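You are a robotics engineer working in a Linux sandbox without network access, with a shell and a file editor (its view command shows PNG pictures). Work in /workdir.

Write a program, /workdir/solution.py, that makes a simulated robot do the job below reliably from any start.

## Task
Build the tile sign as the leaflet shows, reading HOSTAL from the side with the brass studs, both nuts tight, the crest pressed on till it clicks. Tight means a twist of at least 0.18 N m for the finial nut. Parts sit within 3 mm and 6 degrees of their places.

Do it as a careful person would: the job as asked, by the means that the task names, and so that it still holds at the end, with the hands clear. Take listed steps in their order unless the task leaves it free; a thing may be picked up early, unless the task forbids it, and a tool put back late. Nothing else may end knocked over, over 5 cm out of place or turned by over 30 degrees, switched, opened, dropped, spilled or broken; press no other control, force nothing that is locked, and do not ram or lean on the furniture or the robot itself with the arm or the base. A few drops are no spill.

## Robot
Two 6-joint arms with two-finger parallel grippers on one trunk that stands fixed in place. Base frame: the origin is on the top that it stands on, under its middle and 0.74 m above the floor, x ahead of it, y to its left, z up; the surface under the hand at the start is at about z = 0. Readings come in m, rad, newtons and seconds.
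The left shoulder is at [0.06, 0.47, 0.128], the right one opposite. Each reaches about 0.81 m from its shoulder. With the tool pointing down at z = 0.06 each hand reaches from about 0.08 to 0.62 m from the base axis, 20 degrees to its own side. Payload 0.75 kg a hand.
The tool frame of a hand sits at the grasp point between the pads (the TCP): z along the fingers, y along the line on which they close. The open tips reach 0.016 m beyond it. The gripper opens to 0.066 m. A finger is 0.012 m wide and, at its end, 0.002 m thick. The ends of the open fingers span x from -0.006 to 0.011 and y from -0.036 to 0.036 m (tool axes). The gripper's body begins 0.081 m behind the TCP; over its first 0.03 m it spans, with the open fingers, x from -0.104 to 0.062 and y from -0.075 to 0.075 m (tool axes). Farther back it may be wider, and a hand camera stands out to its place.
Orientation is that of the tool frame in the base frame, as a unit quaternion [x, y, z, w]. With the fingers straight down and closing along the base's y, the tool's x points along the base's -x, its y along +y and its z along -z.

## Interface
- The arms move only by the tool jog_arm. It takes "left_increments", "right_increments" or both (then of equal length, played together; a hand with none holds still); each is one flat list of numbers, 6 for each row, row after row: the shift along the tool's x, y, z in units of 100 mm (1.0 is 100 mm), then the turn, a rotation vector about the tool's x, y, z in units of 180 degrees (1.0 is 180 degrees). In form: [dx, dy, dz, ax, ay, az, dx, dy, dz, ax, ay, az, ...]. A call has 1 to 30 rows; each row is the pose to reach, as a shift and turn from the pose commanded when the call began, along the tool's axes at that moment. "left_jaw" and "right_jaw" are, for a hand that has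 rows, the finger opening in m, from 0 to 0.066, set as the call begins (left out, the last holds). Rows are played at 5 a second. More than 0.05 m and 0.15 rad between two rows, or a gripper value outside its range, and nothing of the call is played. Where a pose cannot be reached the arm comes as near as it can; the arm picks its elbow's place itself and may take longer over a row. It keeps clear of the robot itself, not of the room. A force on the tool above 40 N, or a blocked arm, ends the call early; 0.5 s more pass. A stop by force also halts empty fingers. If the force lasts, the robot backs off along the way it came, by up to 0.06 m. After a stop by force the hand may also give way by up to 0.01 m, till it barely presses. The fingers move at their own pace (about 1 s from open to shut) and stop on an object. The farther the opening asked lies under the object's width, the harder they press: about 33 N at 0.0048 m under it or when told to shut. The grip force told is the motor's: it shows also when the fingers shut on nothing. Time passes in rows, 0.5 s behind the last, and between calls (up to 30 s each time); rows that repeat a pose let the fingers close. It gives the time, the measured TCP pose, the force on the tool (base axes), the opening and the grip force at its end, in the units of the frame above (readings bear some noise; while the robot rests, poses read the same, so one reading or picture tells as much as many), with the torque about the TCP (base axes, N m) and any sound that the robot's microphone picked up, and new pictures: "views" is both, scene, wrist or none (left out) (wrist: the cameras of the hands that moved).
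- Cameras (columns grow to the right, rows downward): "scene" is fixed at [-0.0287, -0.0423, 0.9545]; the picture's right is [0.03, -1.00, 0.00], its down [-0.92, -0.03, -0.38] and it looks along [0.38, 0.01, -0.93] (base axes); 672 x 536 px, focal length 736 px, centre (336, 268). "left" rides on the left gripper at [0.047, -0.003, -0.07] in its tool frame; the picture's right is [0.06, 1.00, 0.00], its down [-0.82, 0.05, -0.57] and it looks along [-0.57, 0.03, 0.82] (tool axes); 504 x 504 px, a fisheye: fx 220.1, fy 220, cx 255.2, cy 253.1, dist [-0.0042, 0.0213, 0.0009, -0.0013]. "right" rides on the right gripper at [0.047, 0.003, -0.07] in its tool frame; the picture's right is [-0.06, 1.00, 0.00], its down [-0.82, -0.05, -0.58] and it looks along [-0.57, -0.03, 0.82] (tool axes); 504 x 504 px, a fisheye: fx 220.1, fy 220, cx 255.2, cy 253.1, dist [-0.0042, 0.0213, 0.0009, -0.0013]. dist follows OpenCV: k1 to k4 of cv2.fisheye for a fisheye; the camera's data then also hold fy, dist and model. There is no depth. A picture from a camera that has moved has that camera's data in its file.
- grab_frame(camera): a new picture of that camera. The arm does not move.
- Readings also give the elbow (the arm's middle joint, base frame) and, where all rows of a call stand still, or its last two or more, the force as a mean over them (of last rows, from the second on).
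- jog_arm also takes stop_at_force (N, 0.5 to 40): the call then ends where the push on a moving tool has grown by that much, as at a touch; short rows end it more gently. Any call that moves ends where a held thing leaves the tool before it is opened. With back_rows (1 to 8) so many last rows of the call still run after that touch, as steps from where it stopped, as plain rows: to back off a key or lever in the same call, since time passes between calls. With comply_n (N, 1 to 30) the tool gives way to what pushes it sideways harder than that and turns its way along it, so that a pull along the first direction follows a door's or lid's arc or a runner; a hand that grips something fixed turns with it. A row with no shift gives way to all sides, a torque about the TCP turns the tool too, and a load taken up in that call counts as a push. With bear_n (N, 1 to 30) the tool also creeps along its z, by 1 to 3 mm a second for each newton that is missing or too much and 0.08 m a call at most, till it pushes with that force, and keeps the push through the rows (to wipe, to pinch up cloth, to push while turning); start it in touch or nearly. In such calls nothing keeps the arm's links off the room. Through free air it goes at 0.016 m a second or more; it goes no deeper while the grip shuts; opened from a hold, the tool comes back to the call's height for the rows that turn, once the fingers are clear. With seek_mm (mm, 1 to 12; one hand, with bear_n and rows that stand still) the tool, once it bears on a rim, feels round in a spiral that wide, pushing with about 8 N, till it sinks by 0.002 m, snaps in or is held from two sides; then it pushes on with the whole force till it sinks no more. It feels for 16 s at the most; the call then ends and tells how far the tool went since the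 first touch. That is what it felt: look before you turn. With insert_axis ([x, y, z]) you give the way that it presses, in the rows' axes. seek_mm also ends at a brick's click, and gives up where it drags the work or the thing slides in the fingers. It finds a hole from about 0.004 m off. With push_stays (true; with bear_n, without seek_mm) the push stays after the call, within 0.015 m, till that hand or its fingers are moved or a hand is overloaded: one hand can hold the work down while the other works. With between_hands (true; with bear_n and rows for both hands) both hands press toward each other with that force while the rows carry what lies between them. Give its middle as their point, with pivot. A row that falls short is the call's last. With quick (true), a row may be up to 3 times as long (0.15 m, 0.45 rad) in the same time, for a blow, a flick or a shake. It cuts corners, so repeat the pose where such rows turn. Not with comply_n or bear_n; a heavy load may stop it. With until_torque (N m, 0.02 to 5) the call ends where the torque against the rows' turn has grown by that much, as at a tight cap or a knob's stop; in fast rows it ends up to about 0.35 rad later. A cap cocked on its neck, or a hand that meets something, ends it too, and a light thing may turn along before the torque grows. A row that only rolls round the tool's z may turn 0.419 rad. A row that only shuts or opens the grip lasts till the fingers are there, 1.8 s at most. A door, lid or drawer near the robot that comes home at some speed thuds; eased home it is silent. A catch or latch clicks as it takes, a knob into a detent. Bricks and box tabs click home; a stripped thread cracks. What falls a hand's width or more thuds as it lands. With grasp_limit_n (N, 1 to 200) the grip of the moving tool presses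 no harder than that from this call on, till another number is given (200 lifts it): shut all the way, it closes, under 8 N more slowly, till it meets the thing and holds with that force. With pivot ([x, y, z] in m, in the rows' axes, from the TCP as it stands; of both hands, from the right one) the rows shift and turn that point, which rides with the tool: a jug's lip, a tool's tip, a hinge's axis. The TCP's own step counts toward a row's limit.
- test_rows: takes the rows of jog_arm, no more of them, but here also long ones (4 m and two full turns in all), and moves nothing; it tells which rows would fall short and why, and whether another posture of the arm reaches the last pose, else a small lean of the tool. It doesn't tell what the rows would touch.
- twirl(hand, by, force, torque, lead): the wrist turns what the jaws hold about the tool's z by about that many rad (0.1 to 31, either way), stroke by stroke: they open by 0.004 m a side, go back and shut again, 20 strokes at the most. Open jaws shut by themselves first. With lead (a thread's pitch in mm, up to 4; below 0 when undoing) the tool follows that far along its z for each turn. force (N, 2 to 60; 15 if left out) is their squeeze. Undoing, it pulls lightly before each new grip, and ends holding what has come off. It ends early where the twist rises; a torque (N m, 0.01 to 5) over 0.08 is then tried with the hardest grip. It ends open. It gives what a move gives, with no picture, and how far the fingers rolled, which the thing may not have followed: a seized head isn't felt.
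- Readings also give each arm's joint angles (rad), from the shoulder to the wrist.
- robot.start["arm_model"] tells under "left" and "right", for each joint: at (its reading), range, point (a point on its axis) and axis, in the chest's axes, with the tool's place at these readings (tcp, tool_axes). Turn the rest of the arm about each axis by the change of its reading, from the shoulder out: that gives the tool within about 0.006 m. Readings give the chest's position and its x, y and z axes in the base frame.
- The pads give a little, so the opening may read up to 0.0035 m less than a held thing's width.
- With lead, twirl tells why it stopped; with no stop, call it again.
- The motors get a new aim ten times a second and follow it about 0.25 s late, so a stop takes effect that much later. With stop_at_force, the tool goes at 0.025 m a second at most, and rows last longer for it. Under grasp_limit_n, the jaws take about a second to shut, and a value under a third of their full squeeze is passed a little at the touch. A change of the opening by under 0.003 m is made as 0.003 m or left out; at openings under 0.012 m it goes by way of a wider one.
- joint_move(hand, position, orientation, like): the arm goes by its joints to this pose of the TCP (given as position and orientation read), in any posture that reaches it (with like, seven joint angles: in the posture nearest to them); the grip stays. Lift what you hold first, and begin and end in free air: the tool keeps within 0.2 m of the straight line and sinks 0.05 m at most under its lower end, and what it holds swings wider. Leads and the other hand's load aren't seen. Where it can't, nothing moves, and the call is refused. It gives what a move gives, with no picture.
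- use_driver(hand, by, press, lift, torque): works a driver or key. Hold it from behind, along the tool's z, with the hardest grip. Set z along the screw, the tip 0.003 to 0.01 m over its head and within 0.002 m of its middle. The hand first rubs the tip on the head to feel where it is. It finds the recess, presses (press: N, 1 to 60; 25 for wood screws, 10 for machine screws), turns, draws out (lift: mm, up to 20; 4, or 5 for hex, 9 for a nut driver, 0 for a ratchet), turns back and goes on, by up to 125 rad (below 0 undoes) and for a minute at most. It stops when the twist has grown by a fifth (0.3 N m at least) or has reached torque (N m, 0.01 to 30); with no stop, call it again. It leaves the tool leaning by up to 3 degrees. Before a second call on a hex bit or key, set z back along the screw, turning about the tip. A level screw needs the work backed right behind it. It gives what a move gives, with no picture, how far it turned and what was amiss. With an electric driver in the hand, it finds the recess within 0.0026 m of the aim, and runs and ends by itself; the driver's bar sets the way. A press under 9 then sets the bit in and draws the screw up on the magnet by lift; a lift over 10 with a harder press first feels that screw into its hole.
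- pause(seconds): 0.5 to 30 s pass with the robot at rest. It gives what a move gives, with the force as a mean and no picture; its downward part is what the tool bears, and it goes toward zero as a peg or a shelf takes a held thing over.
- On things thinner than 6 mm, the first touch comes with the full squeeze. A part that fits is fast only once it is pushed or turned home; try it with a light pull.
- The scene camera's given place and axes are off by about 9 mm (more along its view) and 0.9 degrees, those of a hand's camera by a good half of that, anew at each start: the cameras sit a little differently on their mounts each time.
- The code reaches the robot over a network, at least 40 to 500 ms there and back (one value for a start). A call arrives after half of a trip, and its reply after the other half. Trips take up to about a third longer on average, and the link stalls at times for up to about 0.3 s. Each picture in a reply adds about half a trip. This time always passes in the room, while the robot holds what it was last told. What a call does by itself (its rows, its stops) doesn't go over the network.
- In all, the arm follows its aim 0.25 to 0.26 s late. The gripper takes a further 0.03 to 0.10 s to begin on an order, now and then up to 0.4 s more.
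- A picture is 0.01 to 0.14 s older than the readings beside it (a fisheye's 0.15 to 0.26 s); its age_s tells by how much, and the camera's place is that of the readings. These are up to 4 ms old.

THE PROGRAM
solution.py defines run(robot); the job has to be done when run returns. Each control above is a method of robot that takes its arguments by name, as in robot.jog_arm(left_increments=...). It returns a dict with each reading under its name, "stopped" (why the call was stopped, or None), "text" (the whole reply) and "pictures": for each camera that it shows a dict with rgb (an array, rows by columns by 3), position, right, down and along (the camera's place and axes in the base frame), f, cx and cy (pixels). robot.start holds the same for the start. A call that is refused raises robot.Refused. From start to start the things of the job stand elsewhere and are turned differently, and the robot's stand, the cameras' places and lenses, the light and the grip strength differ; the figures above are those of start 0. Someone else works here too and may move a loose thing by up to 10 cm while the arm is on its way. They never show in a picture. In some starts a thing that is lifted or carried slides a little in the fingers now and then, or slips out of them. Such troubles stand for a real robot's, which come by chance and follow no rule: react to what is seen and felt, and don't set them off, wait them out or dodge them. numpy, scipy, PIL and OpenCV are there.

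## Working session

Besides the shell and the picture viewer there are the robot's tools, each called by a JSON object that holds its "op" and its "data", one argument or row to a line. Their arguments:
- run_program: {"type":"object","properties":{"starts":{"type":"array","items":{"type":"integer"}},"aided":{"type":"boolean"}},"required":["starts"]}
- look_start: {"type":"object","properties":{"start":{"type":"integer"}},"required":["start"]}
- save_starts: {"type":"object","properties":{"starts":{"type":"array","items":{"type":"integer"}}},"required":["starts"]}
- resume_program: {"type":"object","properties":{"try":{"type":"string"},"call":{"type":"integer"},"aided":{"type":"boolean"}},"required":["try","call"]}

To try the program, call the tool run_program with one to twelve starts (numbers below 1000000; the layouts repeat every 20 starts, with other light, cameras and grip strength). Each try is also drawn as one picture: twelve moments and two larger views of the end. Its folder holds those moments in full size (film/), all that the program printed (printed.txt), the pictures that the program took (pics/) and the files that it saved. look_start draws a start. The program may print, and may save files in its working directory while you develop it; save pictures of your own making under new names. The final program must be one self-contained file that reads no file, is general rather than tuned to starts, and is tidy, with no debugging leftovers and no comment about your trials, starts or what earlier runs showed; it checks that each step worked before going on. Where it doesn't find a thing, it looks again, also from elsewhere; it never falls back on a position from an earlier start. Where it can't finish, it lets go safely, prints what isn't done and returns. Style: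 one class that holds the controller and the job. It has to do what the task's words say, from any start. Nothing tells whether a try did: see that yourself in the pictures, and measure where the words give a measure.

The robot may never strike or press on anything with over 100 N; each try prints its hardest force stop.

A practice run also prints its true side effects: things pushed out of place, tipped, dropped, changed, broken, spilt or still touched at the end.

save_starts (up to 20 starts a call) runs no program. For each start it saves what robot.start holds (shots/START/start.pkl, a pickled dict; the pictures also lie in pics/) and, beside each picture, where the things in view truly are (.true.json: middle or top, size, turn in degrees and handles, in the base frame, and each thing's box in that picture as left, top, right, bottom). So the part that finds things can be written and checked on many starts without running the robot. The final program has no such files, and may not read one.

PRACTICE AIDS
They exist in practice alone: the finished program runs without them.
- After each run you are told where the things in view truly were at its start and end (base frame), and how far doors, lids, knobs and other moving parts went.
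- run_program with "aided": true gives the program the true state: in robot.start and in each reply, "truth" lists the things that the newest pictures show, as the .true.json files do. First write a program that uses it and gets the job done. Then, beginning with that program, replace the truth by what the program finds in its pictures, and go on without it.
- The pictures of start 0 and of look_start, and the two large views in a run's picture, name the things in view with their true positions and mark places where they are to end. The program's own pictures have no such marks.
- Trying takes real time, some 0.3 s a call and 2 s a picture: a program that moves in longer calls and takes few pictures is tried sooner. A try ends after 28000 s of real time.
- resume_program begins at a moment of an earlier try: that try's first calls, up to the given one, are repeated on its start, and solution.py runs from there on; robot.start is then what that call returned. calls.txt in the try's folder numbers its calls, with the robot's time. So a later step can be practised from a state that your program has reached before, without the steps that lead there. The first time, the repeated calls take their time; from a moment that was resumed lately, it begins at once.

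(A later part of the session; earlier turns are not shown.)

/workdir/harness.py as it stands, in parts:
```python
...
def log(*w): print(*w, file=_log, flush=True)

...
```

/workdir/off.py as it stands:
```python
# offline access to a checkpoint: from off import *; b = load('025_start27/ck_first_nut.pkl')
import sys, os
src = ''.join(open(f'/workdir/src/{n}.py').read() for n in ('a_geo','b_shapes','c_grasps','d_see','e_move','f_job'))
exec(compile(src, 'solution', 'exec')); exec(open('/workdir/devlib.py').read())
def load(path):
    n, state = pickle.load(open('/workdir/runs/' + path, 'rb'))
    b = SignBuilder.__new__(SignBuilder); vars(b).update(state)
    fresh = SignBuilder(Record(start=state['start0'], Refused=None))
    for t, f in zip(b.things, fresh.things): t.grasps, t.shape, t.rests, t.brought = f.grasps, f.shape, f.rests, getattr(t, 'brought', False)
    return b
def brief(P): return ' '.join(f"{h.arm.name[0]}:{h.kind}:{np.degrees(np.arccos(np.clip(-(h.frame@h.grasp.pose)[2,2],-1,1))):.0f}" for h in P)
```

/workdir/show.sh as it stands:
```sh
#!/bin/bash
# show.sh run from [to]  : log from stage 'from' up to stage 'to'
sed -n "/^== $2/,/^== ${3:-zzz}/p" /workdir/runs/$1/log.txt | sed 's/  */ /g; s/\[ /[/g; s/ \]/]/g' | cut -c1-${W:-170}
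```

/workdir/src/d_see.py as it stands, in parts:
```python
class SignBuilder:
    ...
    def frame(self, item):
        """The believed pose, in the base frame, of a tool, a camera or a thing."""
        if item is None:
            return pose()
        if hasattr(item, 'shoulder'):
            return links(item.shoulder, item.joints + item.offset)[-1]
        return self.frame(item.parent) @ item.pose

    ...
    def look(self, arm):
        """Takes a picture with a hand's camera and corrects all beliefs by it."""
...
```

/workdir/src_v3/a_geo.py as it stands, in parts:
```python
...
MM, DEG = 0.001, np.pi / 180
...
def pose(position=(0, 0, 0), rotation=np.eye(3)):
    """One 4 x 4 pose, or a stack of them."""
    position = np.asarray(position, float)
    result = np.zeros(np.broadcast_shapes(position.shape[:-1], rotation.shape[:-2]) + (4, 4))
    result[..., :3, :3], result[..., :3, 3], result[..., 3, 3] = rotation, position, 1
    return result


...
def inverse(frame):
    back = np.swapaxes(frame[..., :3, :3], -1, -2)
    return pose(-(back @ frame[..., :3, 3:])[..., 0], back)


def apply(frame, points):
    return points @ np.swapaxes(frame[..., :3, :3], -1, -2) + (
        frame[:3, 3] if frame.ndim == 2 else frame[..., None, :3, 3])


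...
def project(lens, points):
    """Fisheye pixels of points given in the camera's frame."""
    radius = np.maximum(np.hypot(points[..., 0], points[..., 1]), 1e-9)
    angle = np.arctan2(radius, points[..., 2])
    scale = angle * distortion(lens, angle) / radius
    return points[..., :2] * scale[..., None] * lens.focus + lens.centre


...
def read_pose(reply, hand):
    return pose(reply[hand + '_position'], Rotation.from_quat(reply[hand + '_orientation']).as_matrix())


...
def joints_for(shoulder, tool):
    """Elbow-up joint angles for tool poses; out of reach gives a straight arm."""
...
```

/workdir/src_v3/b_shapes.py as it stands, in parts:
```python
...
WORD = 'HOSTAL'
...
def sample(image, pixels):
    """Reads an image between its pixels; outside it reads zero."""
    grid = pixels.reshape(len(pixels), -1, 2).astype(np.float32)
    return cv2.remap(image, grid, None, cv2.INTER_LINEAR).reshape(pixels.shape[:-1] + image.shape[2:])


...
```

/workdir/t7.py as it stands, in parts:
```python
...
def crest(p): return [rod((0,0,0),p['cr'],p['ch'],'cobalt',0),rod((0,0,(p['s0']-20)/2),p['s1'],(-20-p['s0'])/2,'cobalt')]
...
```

View /workdir/v/a.jpg

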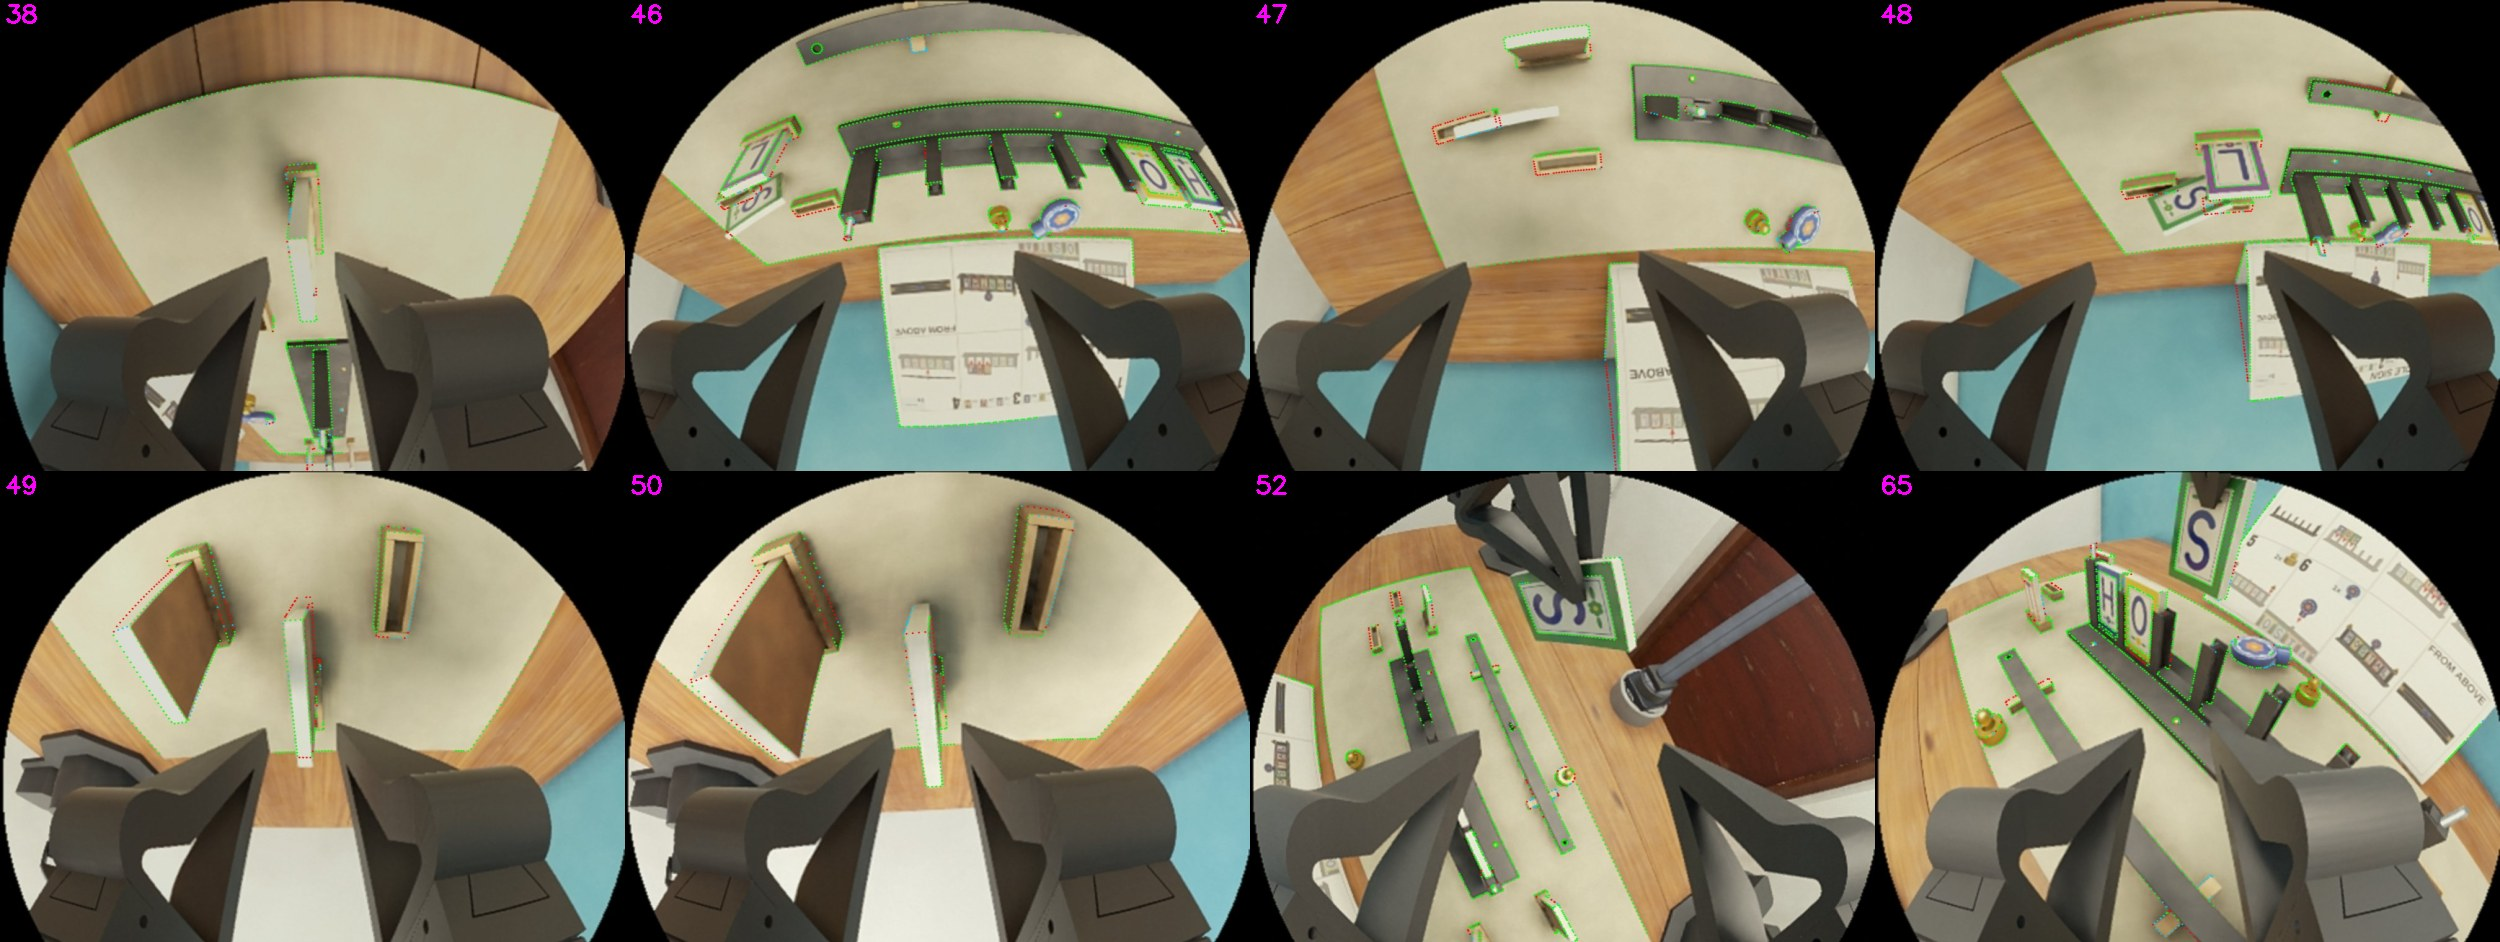

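```bash
cd /workdir; cat devlib.py; ls runs/028_start25/pics | sed -n '1,8p;300,304p'; cat runs/028_start25/pics/$(ls runs/028_start25/pics | grep json | sed -n 10p) | head -c 700; sed -n '10,14p' runs/028_start25/calls.txt
```

```text
import pickle,sys,time,json,glob,os
def truth_poses(things):
    out={}; nuts=['first nut','second nut']
    col=dict(blue='H',yellow='O',green='S',orange='T',red='A',purple='L')
    for t in things:
        n=t['name']; c=np.array(t['centre']); R=turn(Z,(t['yaw']+90)*DEG); z0=t['foot_top_z'][0]
        if 'leaflet' in n: out['leaflet']=pose((c[0],c[1],0))@R
        elif 'board' in n: out['board']=pose((c[0],c[1],0))@R
        elif 'stand' in n: out['stand']=pose((c[0],c[1],.012))@R
        elif 'bar' in n: out['bar']=pose((c[0],c[1],z0))@R
        elif 'tile' in n: out[col[n.split()[0]]]=pose((c[0],c[1],z0))@R
        elif 'nut' in n:
            k=nuts.pop(0)
            if t['tilt']<10: out[k]=pose((c[0],c[1],z0))
            else: out[k]=pose(c)@turn(Z,(t['yaw']-90)*DEG)@turn(Y,116*DEG)@pose((0,0,-.013))
        elif 'crest' in n: out['crest']=pose(c)@turn(Z,(t['yaw']-90)*DEG)@turn(Y,t['tilt']*DEG)@pose((0,0,.0075))
    return out
def truth_of(s): return truth_poses(json.load(open(glob.glob(f'/workdir/shots/{s%20}/pics/*scene*.true.json')[0]))['things'])
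def draw(view,E,s=2):
    im=cv2.resize(view.image[:,:,::-1].clip(0,255).astype(np.uint8),None,fx=s,fy=s,interpolation=cv2.INTER_CUBIC)
    for u,f,v in zip(E.pixels,E.fitting,E.visible): cv2.circle(im,tuple(((u+.5)*s*16-8).astype(int)),14,(0,255,0) if f else (255,200,0) if v else (0,0,255),-1,cv2.LINE_AA,4)
    return im
np.set_printoptions(suppress=True,precision=3,linewidth=170)
000_left.json
000_left.png
000_right.json
000_right.png
000_scene.json
000_scene.png
003_left.json
003_left.png
622_left.png
629_left.json
629_left.png
636_left.json
636_left.png
{"position": [0.1706, 0.1059, 0.2853], "right": [-0.0854, 0.9959, 0.0297], "down": [0.8601, 0.0586, 0.5068], "along": [0.503, 0.0689, -0.8615], "f": 220.1, "cx": 255.2, "cy": 253.1, "fy": 220.0, "dist": [-0.0042, 0.0213, 0.0009, -0.0013], "model": "fisheye", "age_s": 0.175}10 11.3 s grab_frame
11 12.7 s jog_arm
12 13.1 s grab_frame
13 15.9 s jog_arm
14 16.2 s grab_frame
```

```bash
cd /workdir; cat >> off.py <<'E'
def picture(run, call):
    f = glob.glob(f'/workdir/runs/{run}/pics/{call:03d}_*.json')[0]; d = json.load(open(f))
    d['rgb'] = cv2.imread(f[:-4] + 'png')[:, :, ::-1].copy()
    return f.split('_')[-1][:-5], d
def campose(p): return pose(p['position'], Rotation.from_matrix(np.column_stack([p[k] for k in ('right', 'down', 'along')])).as_matrix())
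def feed(b, run, call, opening=None):
    name, p = picture(run, call); arm = b.arms[name == 'right']
    mount = inverse(read_pose(b.start0, name)) @ campose(b.start0['pictures'][name])
    joints = joints_for(arm.shoulder, campose(p) @ inverse(mount))
    travel = np.abs(joints - arm.joints).sum(); b.doubt[arm.slots, arm.slots] += 0.003 ** 2 * travel + 1e-6
    arm.joints = joints
    if opening is not None: arm.opening = opening
    b.robot = Record(grab_frame=lambda camera: dict(pictures={camera: p}))
    return b.look(arm)
def look_calls(run):
    import re
    return {int(m[2]): int(m[1]) for m in re.finditer(r'#(\d+) look(\d+)', open(f'/workdir/runs/{run}/log.txt').read())}
E
cat > t28.py <<'E'
from off import *
rows=[]
for run in ('028_start25','028_start27','029_start41','029_start49'):
    b=load(run+'/ck_crest.pkl'); calls=look_calls(run)
    n0=pickle.load(open(f'runs/{run}/ck_crest.pkl','rb'))[0]
    b.crest.pose=None
    best={}
    for k,c in calls.items():
        if c<n0: continue
        v=feed(b,run,c)
        for t in b.tiles:
            F=b.frame(t); cam=b.frame(v.camera)
            line=apply(F,np.array([0,0,.0375]))-cam[:3,3]; d=np.linalg.norm(line); face=line@F[:3,0]/d
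            zz,yy=np.meshgrid(np.arange(75,0,-.25),np.arange(25,-25,-.25),indexing='ij')
            P=apply(F,np.stack([np.full(zz.shape,-4.),yy,zz],-1).reshape(-1,3)*MM)
            px=project(v.camera.lens,apply(inverse(cam),P)).reshape(300,200,2)
            ok=sample(v.free,px).mean()
            s=face/d*ok**3
            if s>best.get(t.name,(0,))[0]: best[t.name]=(s,sample(v.image,px))
        if k>min(kk for kk,cc in calls.items() if cc>=n0)+9: break
    rows.append(np.hstack([best.get(l,(0,np.zeros((300,200,3))))[1] for l in WORD]))
im=np.vstack(rows).clip(0,255).astype(np.uint8)[:,:,::-1].copy()
for r in range(len(rows)):
  for z in range(10,75,10):
    for c in range(6): cv2.line(im,(c*200,r*300+300-4*z),(c*200+8,r*300+300-4*z),(255,0,255),1)
cv2.imwrite('v/a.jpg',im)
E
python t28.py
```

```text
Traceback (most recent call last):
  File "/workdir/t28.py", line 10, in <module>
    v=feed(b,run,c)
  File "/workdir/off.py", line 18, in feed
    name, p = picture(run, call); arm = b.arms[name == 'right']
              ~~~~~~~^^^^^^^^^^^
  File "/workdir/off.py", line 13, in picture
    f = glob.glob(f'/workdir/runs/{run}/pics/{call:03d}_*.json')[0]; d = json.load(open(f))
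        ~~~~~~~~~~~~~~~~~~~~~~~~~~~~~~~~~~~~~~~~~~~~~~~~~~~~~~~~^^^
IndexError: list index out of range
```

View /workdir/v/a.jpg

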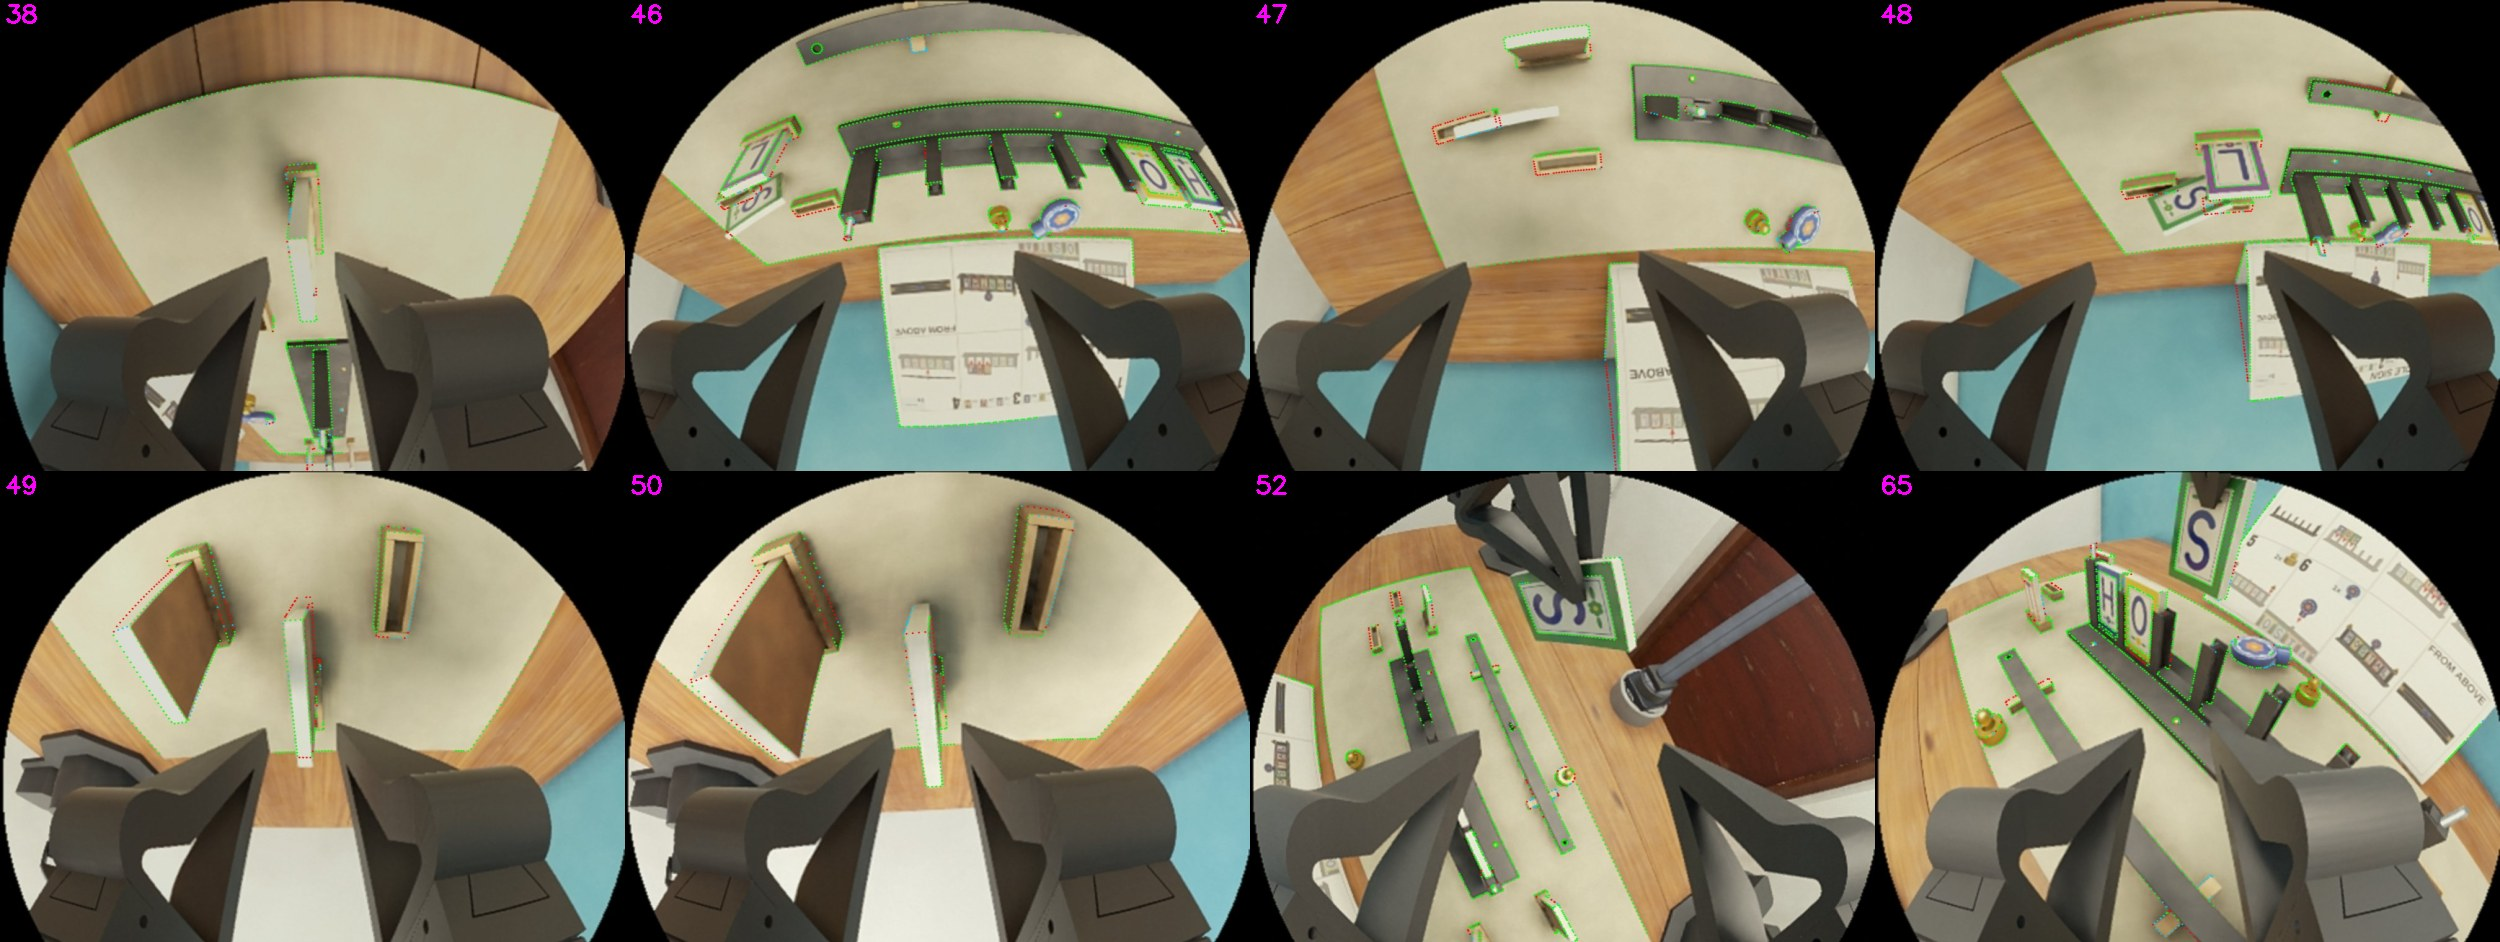

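```bash
cd /workdir; df -h . | tail -1; du -sh runs; for r in 028_start25 029_start41; do ls runs/$r/pics | wc -l; ls runs/$r/pics | tail -1; done; sed -i "s/for run in ('028_start25','028_start27','029_start41','029_start49'):/for run in ('029_start41','029_start49','029_start52','028_start22'):/" t28.py; python t28.py
```

```text
/dev/vda        252G  6.4G   75G   8% /
5.0G	runs
446
964_left.png
272
589_left.pngTraceback (most recent call last):
  File "/workdir/t28.py", line 10, in <module>
    v=feed(b,run,c)
  File "/workdir/off.py", line 18, in feed
    name, p = picture(run, call); arm = b.arms[name == 'right']
              ~~~~~~~^^^^^^^^^^^
  File "/workdir/off.py", line 13, in picture
    f = glob.glob(f'/workdir/runs/{run}/pics/{call:03d}_*.json')[0]; d = json.load(open(f))
        ~~~~~~~~~~~~~~~~~~~~~~~~~~~~~~~~~~~~~~~~~~~~~~~~~~~~~~~~^^^
IndexError: list index out of range
```

View /workdir/v/a.jpg

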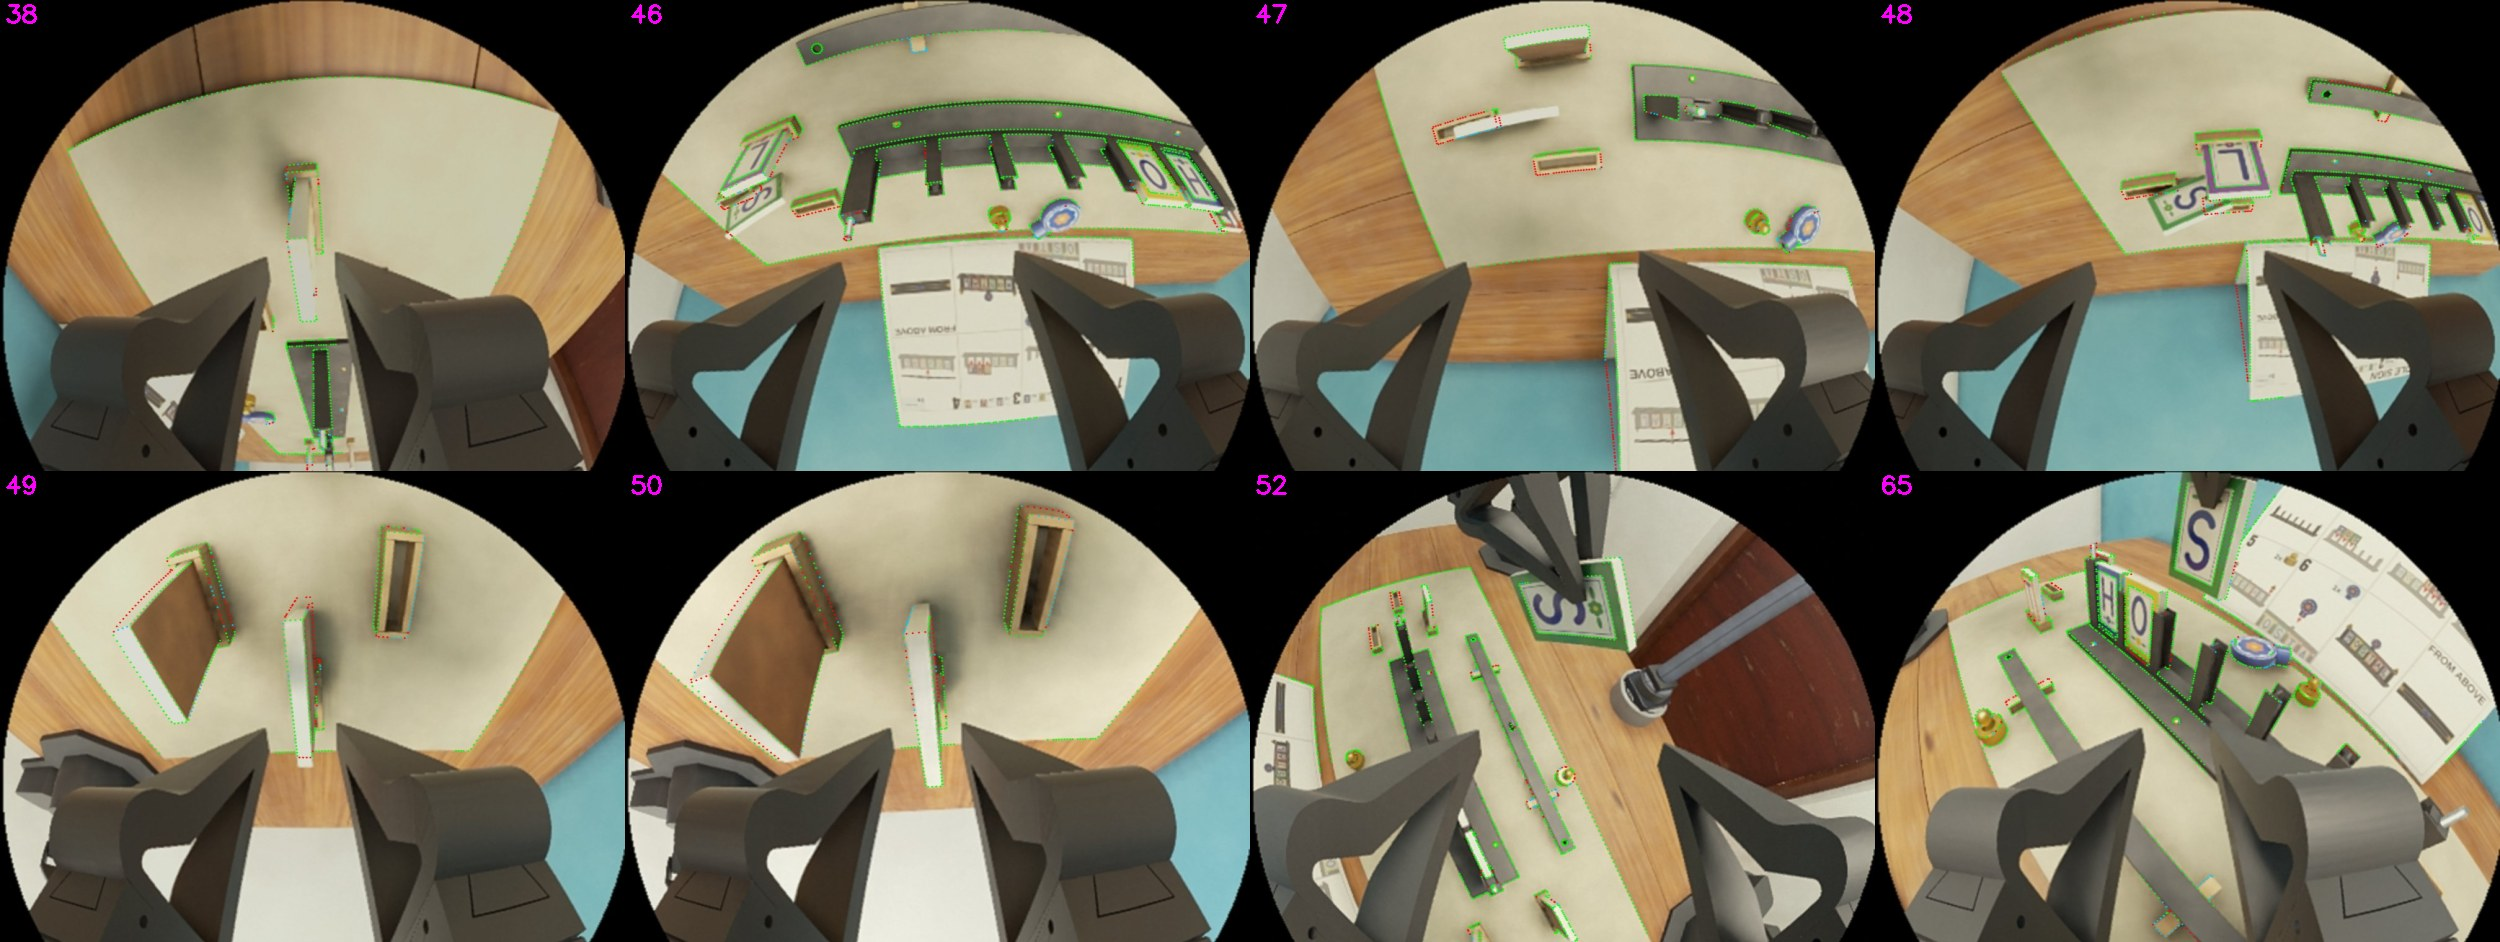

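```bash
cd /workdir; python - <<'E'
s=open('off.py').read()
s=s.replace("f = glob.glob(f'/workdir/runs/{run}/pics/{call:03d}_*.json')[0];","f = sorted(glob.glob(f'/workdir/runs/{run}/pics/*.json'), key=lambda f: int(f.split('/')[-1].split('_')[0]))[2 + call];")
open('off.py','w').write(s)
E
sed -i 's/v=feed(b,run,c)/v=feed(b,run,k)/' t28.py; rm v/a.jpg; python t28.py && echo ok
```

```text
ok
```

View /workdir/v/a.jpg

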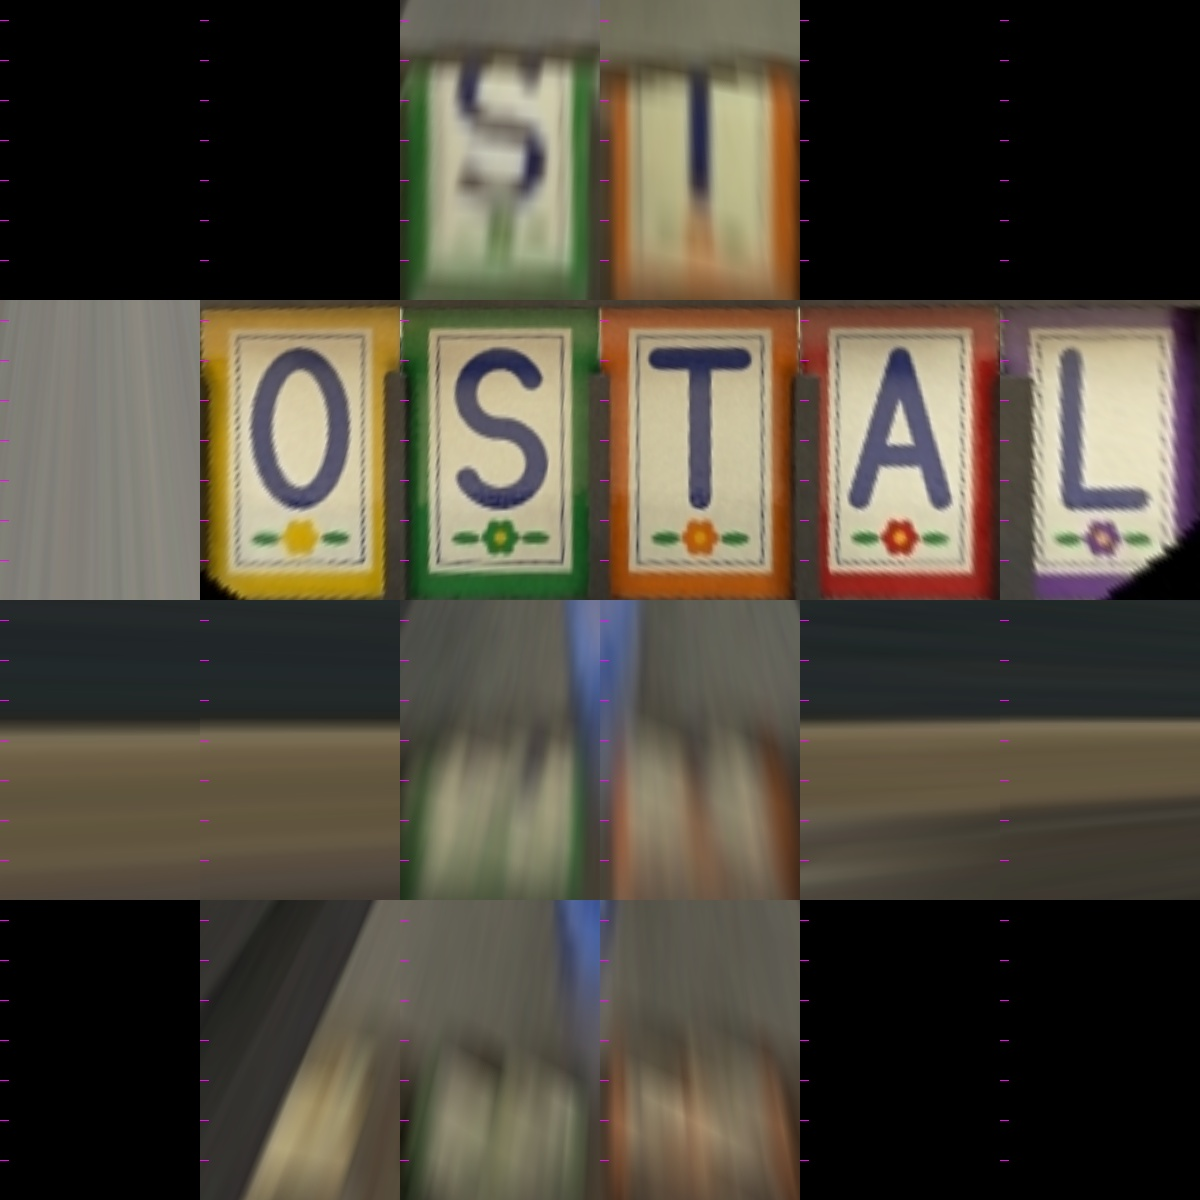

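```bash
cd /workdir; W=170 ./show.sh 029_start56 'L ' 'bar ' | grep -v 'refit' | cut -c1-160 | sed -n '1,/out of the left/p' | tail -62
```

```text
 #343 creep l to[-1.3 -0. 4.7 -1.5 -0.1 4.5] [0.3 0. -0.2] F[0.8 -19.6 26.2]
 #344 reach l by[1.4 0.3 2.4] err[-1.2 -0.3 -2.4][0.2 -0.1 -0.1] F[-2.3 -14.9 21.7]
 #345 creep l to[-1. -0.3 0.6 -0.8 -0.3 0.3] [0.4 -0. 0.2] F[-4. -13.6 20.6]
 #346 creep l to[-0.1 -0.7 1.5 -0.1 -0.7 1.6] [-0.1 -0.2 -0.] F[-0.7 -20.9 28.8]
 #347 creep l to[0.8 -2.5 1.7 0.7 -2.5 2.2] [-0.5 -0.3 -0.1] F[-0.8 -21.3 27.1]
 #348 reach l by[-0.4 2. 5.] err[-0. -2.2 -5.2][-0.2 0.1 -0.1] F[-1.3 -17.2 19.9]
 #349 creep l to[-0.1 -2.1 -2.1 -0.5 -2.1 -1.9] [-0.2 0.2 -0.4] F[1.3 -21.4 12.6]
 #350 creep l to[-1.1 -0.3 0.8 -1.5 -0.3 1.1] [-0.4 0.2 -0.4] F[2.7 -22.4 14.9]
 #351 creep l to[-1.2 0.2 2.7 -1.2 0.2 2.9] [-0.1 0.2 -0.1] F[0.1 -24.3 25.4]
 #352 ** jog_arm {'stopped': 'stopped in row 4 (left hand): the force on the tool passed its limit at 40 N (the readings are from after the stop); the commanded
!! L: the left arm was stopped: stopped in row 4 (left hand): the force on the tool passed its limit at 40 N (the readings are from after the stop); the command
 #355 jaws l 0.0 -> 7.0 33.3N
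 #356 jaws r 66.0 -> 65.7 0.0N
 plan L l:start:27 l:goal:27
 #358 travel l to[389.6 178. 161.9] q[-53. 34. 52. 15. 116. 40.] droop[-1.1 18.1 18.1 -1. -7.6 -2.2]
 #359 look85 l stand:98/53 L:93/29 L@[-18.9 -173.2 89.4][0.6 -2. 5.1]
 #360 reach l by[-21.6 -34.5 16.5] err[-1. 0.4 0.4][-0.1 0.1 0.2] F[-3.5 3.8 -2.2]
 #361 reach l by[1. -0.4 -1.4] err[1.1 -1.3 0.1][-0.1 0.1 -0.3] F[-0.1 0.7 -1.3]
 #362 reach l by[-1.1 1.3 -4.1] err[0.4 0.1 -2.1][0.1 -0. 0.1] F[3.8 -5.2 1.5]
 #363 creep l to[0.2 0.2 1. 0.3 0.2 1.] [0.1 -0. 0.1] F[4.6 -4. -0.2]
 #364 look86 l stand:86/99 L:96/28 L@[-1.1 -138.5 99.5][1.4 0. 0.]
 #365 look87 r stand:81/74 L@[-1.1 -138.5 99.5][1.4 0.1 0.]
 #366 creep l to[1.4 -0.4 1.2 1.4 -0.4 2.2] [-1.2 -0.3 0.] F[3.5 -3.6 -0.4]
 #367 creep l to[-0.8 2. 0. -0.7 2. 0.6] [-0.6 -0. 0.1] F[-0.1 -0.1 -1.2]
 #368 reach l by[0.8 -2.7 6.5] err[-0.3 -0.5 -0.2][-0.2 -0.4 0.3] F[-3.3 4.3 -1.7]
 #369 creep l to[0.3 -1.2 0.5 0.2 -1.2 0.5] [0. -0.3 -0.1] F[4.2 -5.5 -0.5]
 #370 creep l to[0.6 -1.1 1. 0.4 -1.1 1.1] [-0.1 -0.3 -0.2] F[2.2 -3.8 0.4]
 #371 creep l to[-0.4 -0.8 -0.5 -0.6 -0.8 -0.6] [0.1 -0. -0.2] F[4.7 -3.7 0.]
 #372 creep l to[-0.4 0.1 -0.9 -0.4 0.1 -0.7] [-0.2 0.1 0.] F[3. -3.9 0.4]
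 #373 creep l to[0.1 0.8 -3.2 0.3 0.8 -3.] [-0.2 0.2 0.1] F[1.5 -2. 0.5]
 #374 look88 l stand:89/104 L:93/29 L@[-0.2 -139.3 80.8][1.2 -0.1 0.1]
 #375 look89 r stand:85/75 L@[-0.2 -139.3 80.8][1.2 -0.1 0.1]
 #376 reach l by[-0.3 -0.5 4.9] err[0.1 1.1 -0.][0.1 -0.2 0.3] F[-2.2 4.4 -1.7]
 #377 reach l by[-0.1 -1.1 -4.] err[0.8 -0.1 -0.7][0. 0. -0.2] F[-1.2 1.3 -0.9]
 #378 creep l to[-0.6 -0.2 -1.8 -0.6 -0.2 -2.] [0.2 0.2 -0.1] F[3.6 -4.2 0.2]
 #379 look90 l stand:84/99 L:93/29 L@[0.5 -138.8 77.3][0.5 -0.3 -0.1]
 #380 look91 r stand:79/78 L@[0.5 -138.8 77.3][0.5 -0.3 -0.1]
 #381 creep l to[-0.8 -1.2 1.1 -0.9 -1.2 1.7] [-0.7 0.3 -0.2] F[3.2 -4.1 0.]
 #382 creep l to[0.1 -0.2 0.1 -0. -0.2 0.6] [-0.5 0.2 -0.2] F[-0.3 -1.2 0.9]
 #383 creep l to[-0. 0.9 0.1 -0.3 0.9 0.6] [-0.5 0.5 -0.3] F[-0.1 -1.7 0.3]
 #384 creep l to[0.8 0.4 3.5 0.5 0.4 4.1] [-0.7 0.4 -0.3] F[1.5 -5.4 9.5]
 #385 look92 l stand:91/92 L:93/29 L@[-0.5 -139.5 68.5][1.6 -0.2 -0.3]
 #386 look93 r stand:81/73 L@[-0.6 -139.5 68.6][1.6 -0.2 -0.3]
 #387 creep l to[0.9 -0.2 5.9 0.7 -0.2 7.3] [-1.5 -0.1 -0.2] F[0.4 -0.7 7.6]
 #388 look94 l stand:91/105 L:93/30 L@[-0.6 -138.8 69.1][2.3 0.1 -0.3]
 #389 look95 r stand:80/74 L@[-0.7 -138.8 69.1][2.2 0.1 -0.3]
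 #390 reach l by[-0.5 -0.9 16.4] err[0.7 1.3 1.3][-0.2 0.3 0.1] F[-3. 4.4 -2.2]
 #391 reach l by[-0.7 -1.3 -5.3] err[0.5 0. 1.4][0. -0.1 0.1] F[0.3 0.7 1.1]
 #392 creep l to[0.6 -0.1 -0.7 0.6 -0.1 -0.7] [-0.1 -0.2 0.] F[0.3 -0.3 0.6]
 #393 look96 l stand:88/96 L:93/30 L@[-0.9 -139.2 79.][0.4 0.2 -0.1]
 #394 look97 r stand:80/76 L@[-0.9 -139.2 79.][0.4 0.2 -0.1]
 #395 creep l to[-0.6 -0.5 -2.2 -0.5 -0.5 -2.] [-0.3 -0.1 0.1] F[5. -4.6 -0.2]
 #396 creep l to[-0.4 0.4 0.4 -0.4 0.4 0.4] [-0. -0.2 0.1] F[4.9 -4.9 -0.9]
 #397 creep l to[-0.6 0.9 2.7 -0.6 0.9 2.7] [0.1 -0.1 -0.] F[0. 2.4 1.3]
 #398 creep l to[0.1 0.5 1.5 -0. 0.5 1.5] [-0.1 -0.3 -0.1] F[1.1 1.3 0.4]
 #399 look98 l stand:95/77 L:87/31 L@[0.1 -138.4 59.6][3.2 0.2 -0.1]
 #400 look99 r stand:80/76 L@[0. -138.4 59.7][3.2 0.2 -0.1]
 #401 reach l by[0.3 -1.7 -13.3] err[0.2 -0.4 1.8][-0.1 0. 0.1] F[-2.7 4.9 -0.9]
 #402 reach l by[-0.3 0.4 -18.8] err[0.2 0.2 2.5][0.1 0.2 0.1] F[0.7 3.1 1.4]
 #403 reach l by[-0.3 -0.2 -18.5] err[0.8 0.5 10.1][-0.3 -0.1 -0.] F[-1.2 2.7 12.6]
 #404 jaws l 24.9 -> 24.9 0.1N
!! L: a pose is out of the left arm's reach
```

```bash
cd /workdir; W=190 ./show.sh 029_start50 'bar ' 'first' | grep -v 'refit' | cut -c1-160 | head -52;  W=190 ./show.sh 029_start50 'bar ' 'first' | grep -v 'refit' | tail -22 | cut -c1-160
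```

```text
== bar at call 306 clock 605.3 real 436
 plan bar l:start:1 l:goal:0
 #307 travel r to[219.1 -360.7 251.4] q[34. -31. 114. -1. 97. 34.] droop[-3.7 13.8 6.2 2.7 0.6 3.5]
 #308 jaws l 38.0 -> 38.1 0.0N
 #310 travel l to[231.5 76.9 88.8] q[-68. 17. 95. 1. 65. 20.] droop[-2.5 25.9 3.4 1.1 -1.6 -5.1]
 #311 look83 l stand:98/258 bar:92/188
 #312 reach l by[-0.7 3.1 -25.6] err[-0.7 0.6 1.8][-0.2 0.3 -0.6] F[1.4 0.2 1.3]
 #313 look84 l stand:99/197 bar:96/185
 #314 reach l by[1.1 -0.8 -23.9] err[-0.5 1.1 0.4][-0.2 0.2 0.1] F[0.3 -1.1 0.9]
 #315 reach l by[0.6 -1.1 -6.4] err[1.7 1.6 -2.5][0.6 -0.4 0.3] F[-0.1 0.3 1.9]
 #316 reach l by[-1.7 -1.6 2.5] err[-0.4 -0.4 0.5][-0.2 -0.2 -0.3] F[1.5 -3.3 -1.]
 #317 jaws l 0.0 -> 19.8 25.4N
 #318 reach l by[0. 0. 40.] err[-1.5 2.2 -4.6][0.5 0.5 0.1] F[0.4 -0.5 -5.5]
 plan bar l:start:1 l:goal:1
 #319 travel l to[342.8 81.5 155.1] q[-55. 25. 69. -0. 83. 33.] droop[2.5 20. 15.1 2.2 -9.6 2.5]
 #320 look85 l stand:100/136 bar:88/100 bar@[1.6 -7.6 131.][-0.6 1.4 -179.6]
 #321 reach l by[-1.6 7.8 -5.1] err[-1.6 0.1 -4.5][0.8 0.4 -0.2] F[3.2 -5.3 -3.]
 #322 travel r to[296.7 -116.1 236.9] q[70. -7. 107. -41. 53. 57.] droop[-3.3 11.5 17.3 10.1 -1.6 -3.3]
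 #323 look86 r stand:86/481 bar:77/183 bar@[-1.5 -0.5 120.3][-1.1 0.4 -180.]
 #324 reach l by[1.3 0.6 1.7] err[-0.3 -0.7 0.1][-0.2 0.2 0.1] F[3.1 -5.3 -2.5]
 #325 reach l by[0.3 0.7 -4.1] err[0.5 0.9 0.1][0. -0. -0.1] F[1. -1.1 -2.6]
 #326 creep l to[-1.3 1. 1.9 1.4 1. 0.7] [0.2 -0. 0.4] F[0.5 0.1 -3.2]
 #327 look87 l stand:100/136 bar:88/100 bar@[-0.3 1. 116.6][0. 0.4 -179.8]
 #328 look88 r stand:86/488 bar:78/202 bar@[-0.3 0.8 116.3][-0.1 0.3 -179.8]
 #329 creep l to[-0.2 -0.3 1.7 0.1 -0.3 2.5] [-0.1 -0.1 0.1] F[1. 0.7 -2.6]
 #330 creep l to[1. -1.2 -0.4 -2.6 -1.1 1.] [-0.2 -0. -0.6] F[-0.4 0.9 -2.9]
 #331 reach l by[0.8 1.1 6.7] err[-0.7 1.8 -3.9][0.5 0.1 0.5] F[-0.2 -0.4 -5.1]
 #332 creep l to[0.2 -0.1 4. -0.4 -0.1 4.] [0. 0.1 -0.1] F[-0.3 -1.3 -5.6]
 #333 creep l to[0.9 -0.3 1. 1.3 -0.3 2.4] [-0.2 0. 0.1] F[0.4 -0.7 -2.6]
 #334 creep l to[0.6 0.5 -0.7 0.9 0.5 0.3] [-0.2 0.1 0.1] F[-0.1 0.5 -2.6]
 #335 creep l to[0.4 -0.1 1.9 1.8 -0.1 2.7] [-0.1 -0.2 0.2] F[-0.2 0.6 -1.5]
 #336 creep l to[0.3 0.1 6. 1.7 0.1 9.3] [-0.5 -0.5 0.2] F[0.5 0.7 10.5]
 #337 look89 l stand:100/129 bar:82/92 bar@[0.9 0.4 108.3][1. 1.4 -179.8]
 #338 look90 r stand:86/493 bar:76/192 bar@[1. 0.2 108.1][0.9 1.2 -179.8]
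 #339 reach l by[-1. -0.1 13.9] err[-0.9 -0.2 -3.][0.4 -0.1 0.2] F[-0.6 -0.7 -5.4]
 #340 reach l by[0.9 0.2 -1.] err[-0.4 0.2 2.2][0. 0. -0.1] F[0.8 -2.2 -4.2]
 #341 creep l to[1.5 -1.1 0.4 0. -1. 4.4] [-0.6 -0. -0.2] F[-1.2 -0.2 -2.2]
 #342 look91 l stand:100/128 bar:85/99 bar@[0.8 -0.9 117.3][-0. 0.9 179.8]
 #343 look92 r stand:86/526 bar:78/198 bar@[0.8 -1.1 117.][0.1 1. 179.8]
 #344 creep l to[-0.7 0.6 0.3 1.7 0.6 0.2] [0. -0.1 0.4] F[0.4 -0.9 -2.]
 #345 creep l to[0.7 0.4 0.7 0.1 0.4 0.6] [0. -0.1 -0.1] F[-0.2 1.2 -3.3]
 #346 creep l to[0.5 -0. 1.9 -0.1 -0. 1.3] [0.1 -0.2 -0.1] F[0.5 0.9 4.]
 #347 creep l to[0.9 -0.6 7.1 0.4 -0.6 8.5] [-0.2 -0.4 -0.1] F[0.2 1.4 10.9]
 #348 look93 l stand:100/122 bar:87/94 bar@[0.7 -0.6 108.2][-0.6 -1.4 179.8]
 #349 look94 r stand:90/493 bar:76/193 bar@[0.7 -0.7 108.][-0.6 -1.2 179.9]
 #350 reach l by[-1.2 0.6 13.9] err[-0.4 -0.1 -3.3][0.6 0.3 -0.2] F[0. -0.8 -5.3]
 #351 reach l by[0.4 0.1 -0.7] err[-0.4 -1.2 1.9][-0.2 0. -0.1] F[2.2 -4.2 -3.1]
 #352 creep l to[-0.8 1.1 -0.6 -0.4 1.1 -1.1] [0.1 0.2 0.1] F[-1. 2.6 -4.7]
 #353 look95 l stand:100/126 bar:88/95 bar@[-1.5 0.5 114.1][0.3 -0. 180.]
 #354 look96 r stand:87/510 bar:78/203 S:53/64 bar@[-1.5 0.4 114.][-0.3 -0.2 -179.9]
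 #355 creep l to[0.4 -1.2 1. 0.8 -1.1 4.5] [-0.6 -0.1 0.1] F[-2.5 2.7 -4.1]
 #356 creep l to[0. 0.3 -1.7 0.5 0.3 -0.2] [-0.3 -0.1 0.1] F[1.2 -0.4 -1.1]
 #976 creep l to[-0.2 0.6 1.4 0.7 0.6 1.2] [0. -0. 0.1] F[0.1 -0.2 -2.4]
 #977 creep l to[-0.6 0.6 1.1 2.5 0.6 0.9] [0. -0.1 0.5] F[0.4 -0.1 -1.2]
 #978 creep l to[0.7 -0.8 0.3 3.5 -0.8 1.9] [-0.3 -0.2 0.4] F[0. 1.4 -0.7]
 #979 look239 l stand:100/59 bar:100/83 bar@[2.2 -1. 101.2][0.2 -3.7 -179.5]
 #980 look240 r stand:89/613 bar:93/184 bar@[2.1 -0.8 101.][0.3 -3.6 -179.5]
 #981 reach l by[-2.3 0.4 21.1] err[1. 0.3 -5.2][0. 0.2 -0.1] F[0. -0.3 -5.6]
 #982 reach l by[-1. -0.3 5.2] err[-0.6 -0.5 -0.4][0.2 0.2 0.1] F[0.9 -0.3 -5.2]
 #983 reach l by[0.6 0.5 -3.6] err[0. -0.9 2.3][-0.3 -0.2 -0.] F[0.2 -0.8 -2.8]
 #984 creep l to[0.3 -0.2 1.5 -0.6 -0.2 2.7] [-0.2 -0.4 -0.1] F[1.1 -0.2 -1.9]
 #985 look241 l stand:100/58 bar:95/86 bar@[-0.3 -0.1 117.2][0.4 -0.4 -180.]
 #986 look242 r stand:90/636 bar:95/169 bar@[-0.2 0.2 117.3][0.5 -0.6 -179.9]
 #987 creep l to[-0.1 1.1 1.6 -0.3 1.1 1.6] [0. -0.2 -0.] F[-0.6 0.6 -1.9]
 #988 creep l to[0.5 -0.5 1.1 0.6 -0.5 2.] [-0.1 -0.4 0.] F[0.5 0.2 -2.3]
 #989 creep l to[-0.3 -0.4 -0.8 0.8 -0.4 0.2] [-0.2 -0.4 0.2] F[0.1 0.2 -2.]
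 #990 creep l to[-1.1 0.4 -0.6 -0.1 0.4 1.1] [-0.3 -0.3 0.2] F[1.1 -1.2 -0.6]
 #991 look243 l stand:100/54 bar:98/88 bar@[-0.8 0.4 100.3][0.6 -1.1 -180.]
 #992 look244 r stand:91/622 bar:96/168 bar@[-0.9 0.2 100.2][0.7 -0.8 -180.]
 #993 reach l by[1. -0.3 -10.2] err[-1. 0. 0.8][-0.2 -0.2 0.1] F[0.1 1.3 4.1]
 #994 jaws l 37.8 -> 37.6 0.1N
 #995 reach l by[-0.4 26.3 48.3] err[-2.1 -1.6 5.][-0.5 -0.1 0.3] F[-0.3 -0.4 -2.2]
 #996 look245 l stand:99/169 bar:99/75 bar@[-0.7 -0. 90.5][-0.2 -0.4 -179.9]
== first nut at call 996 clock 1778.3 real 1143
```

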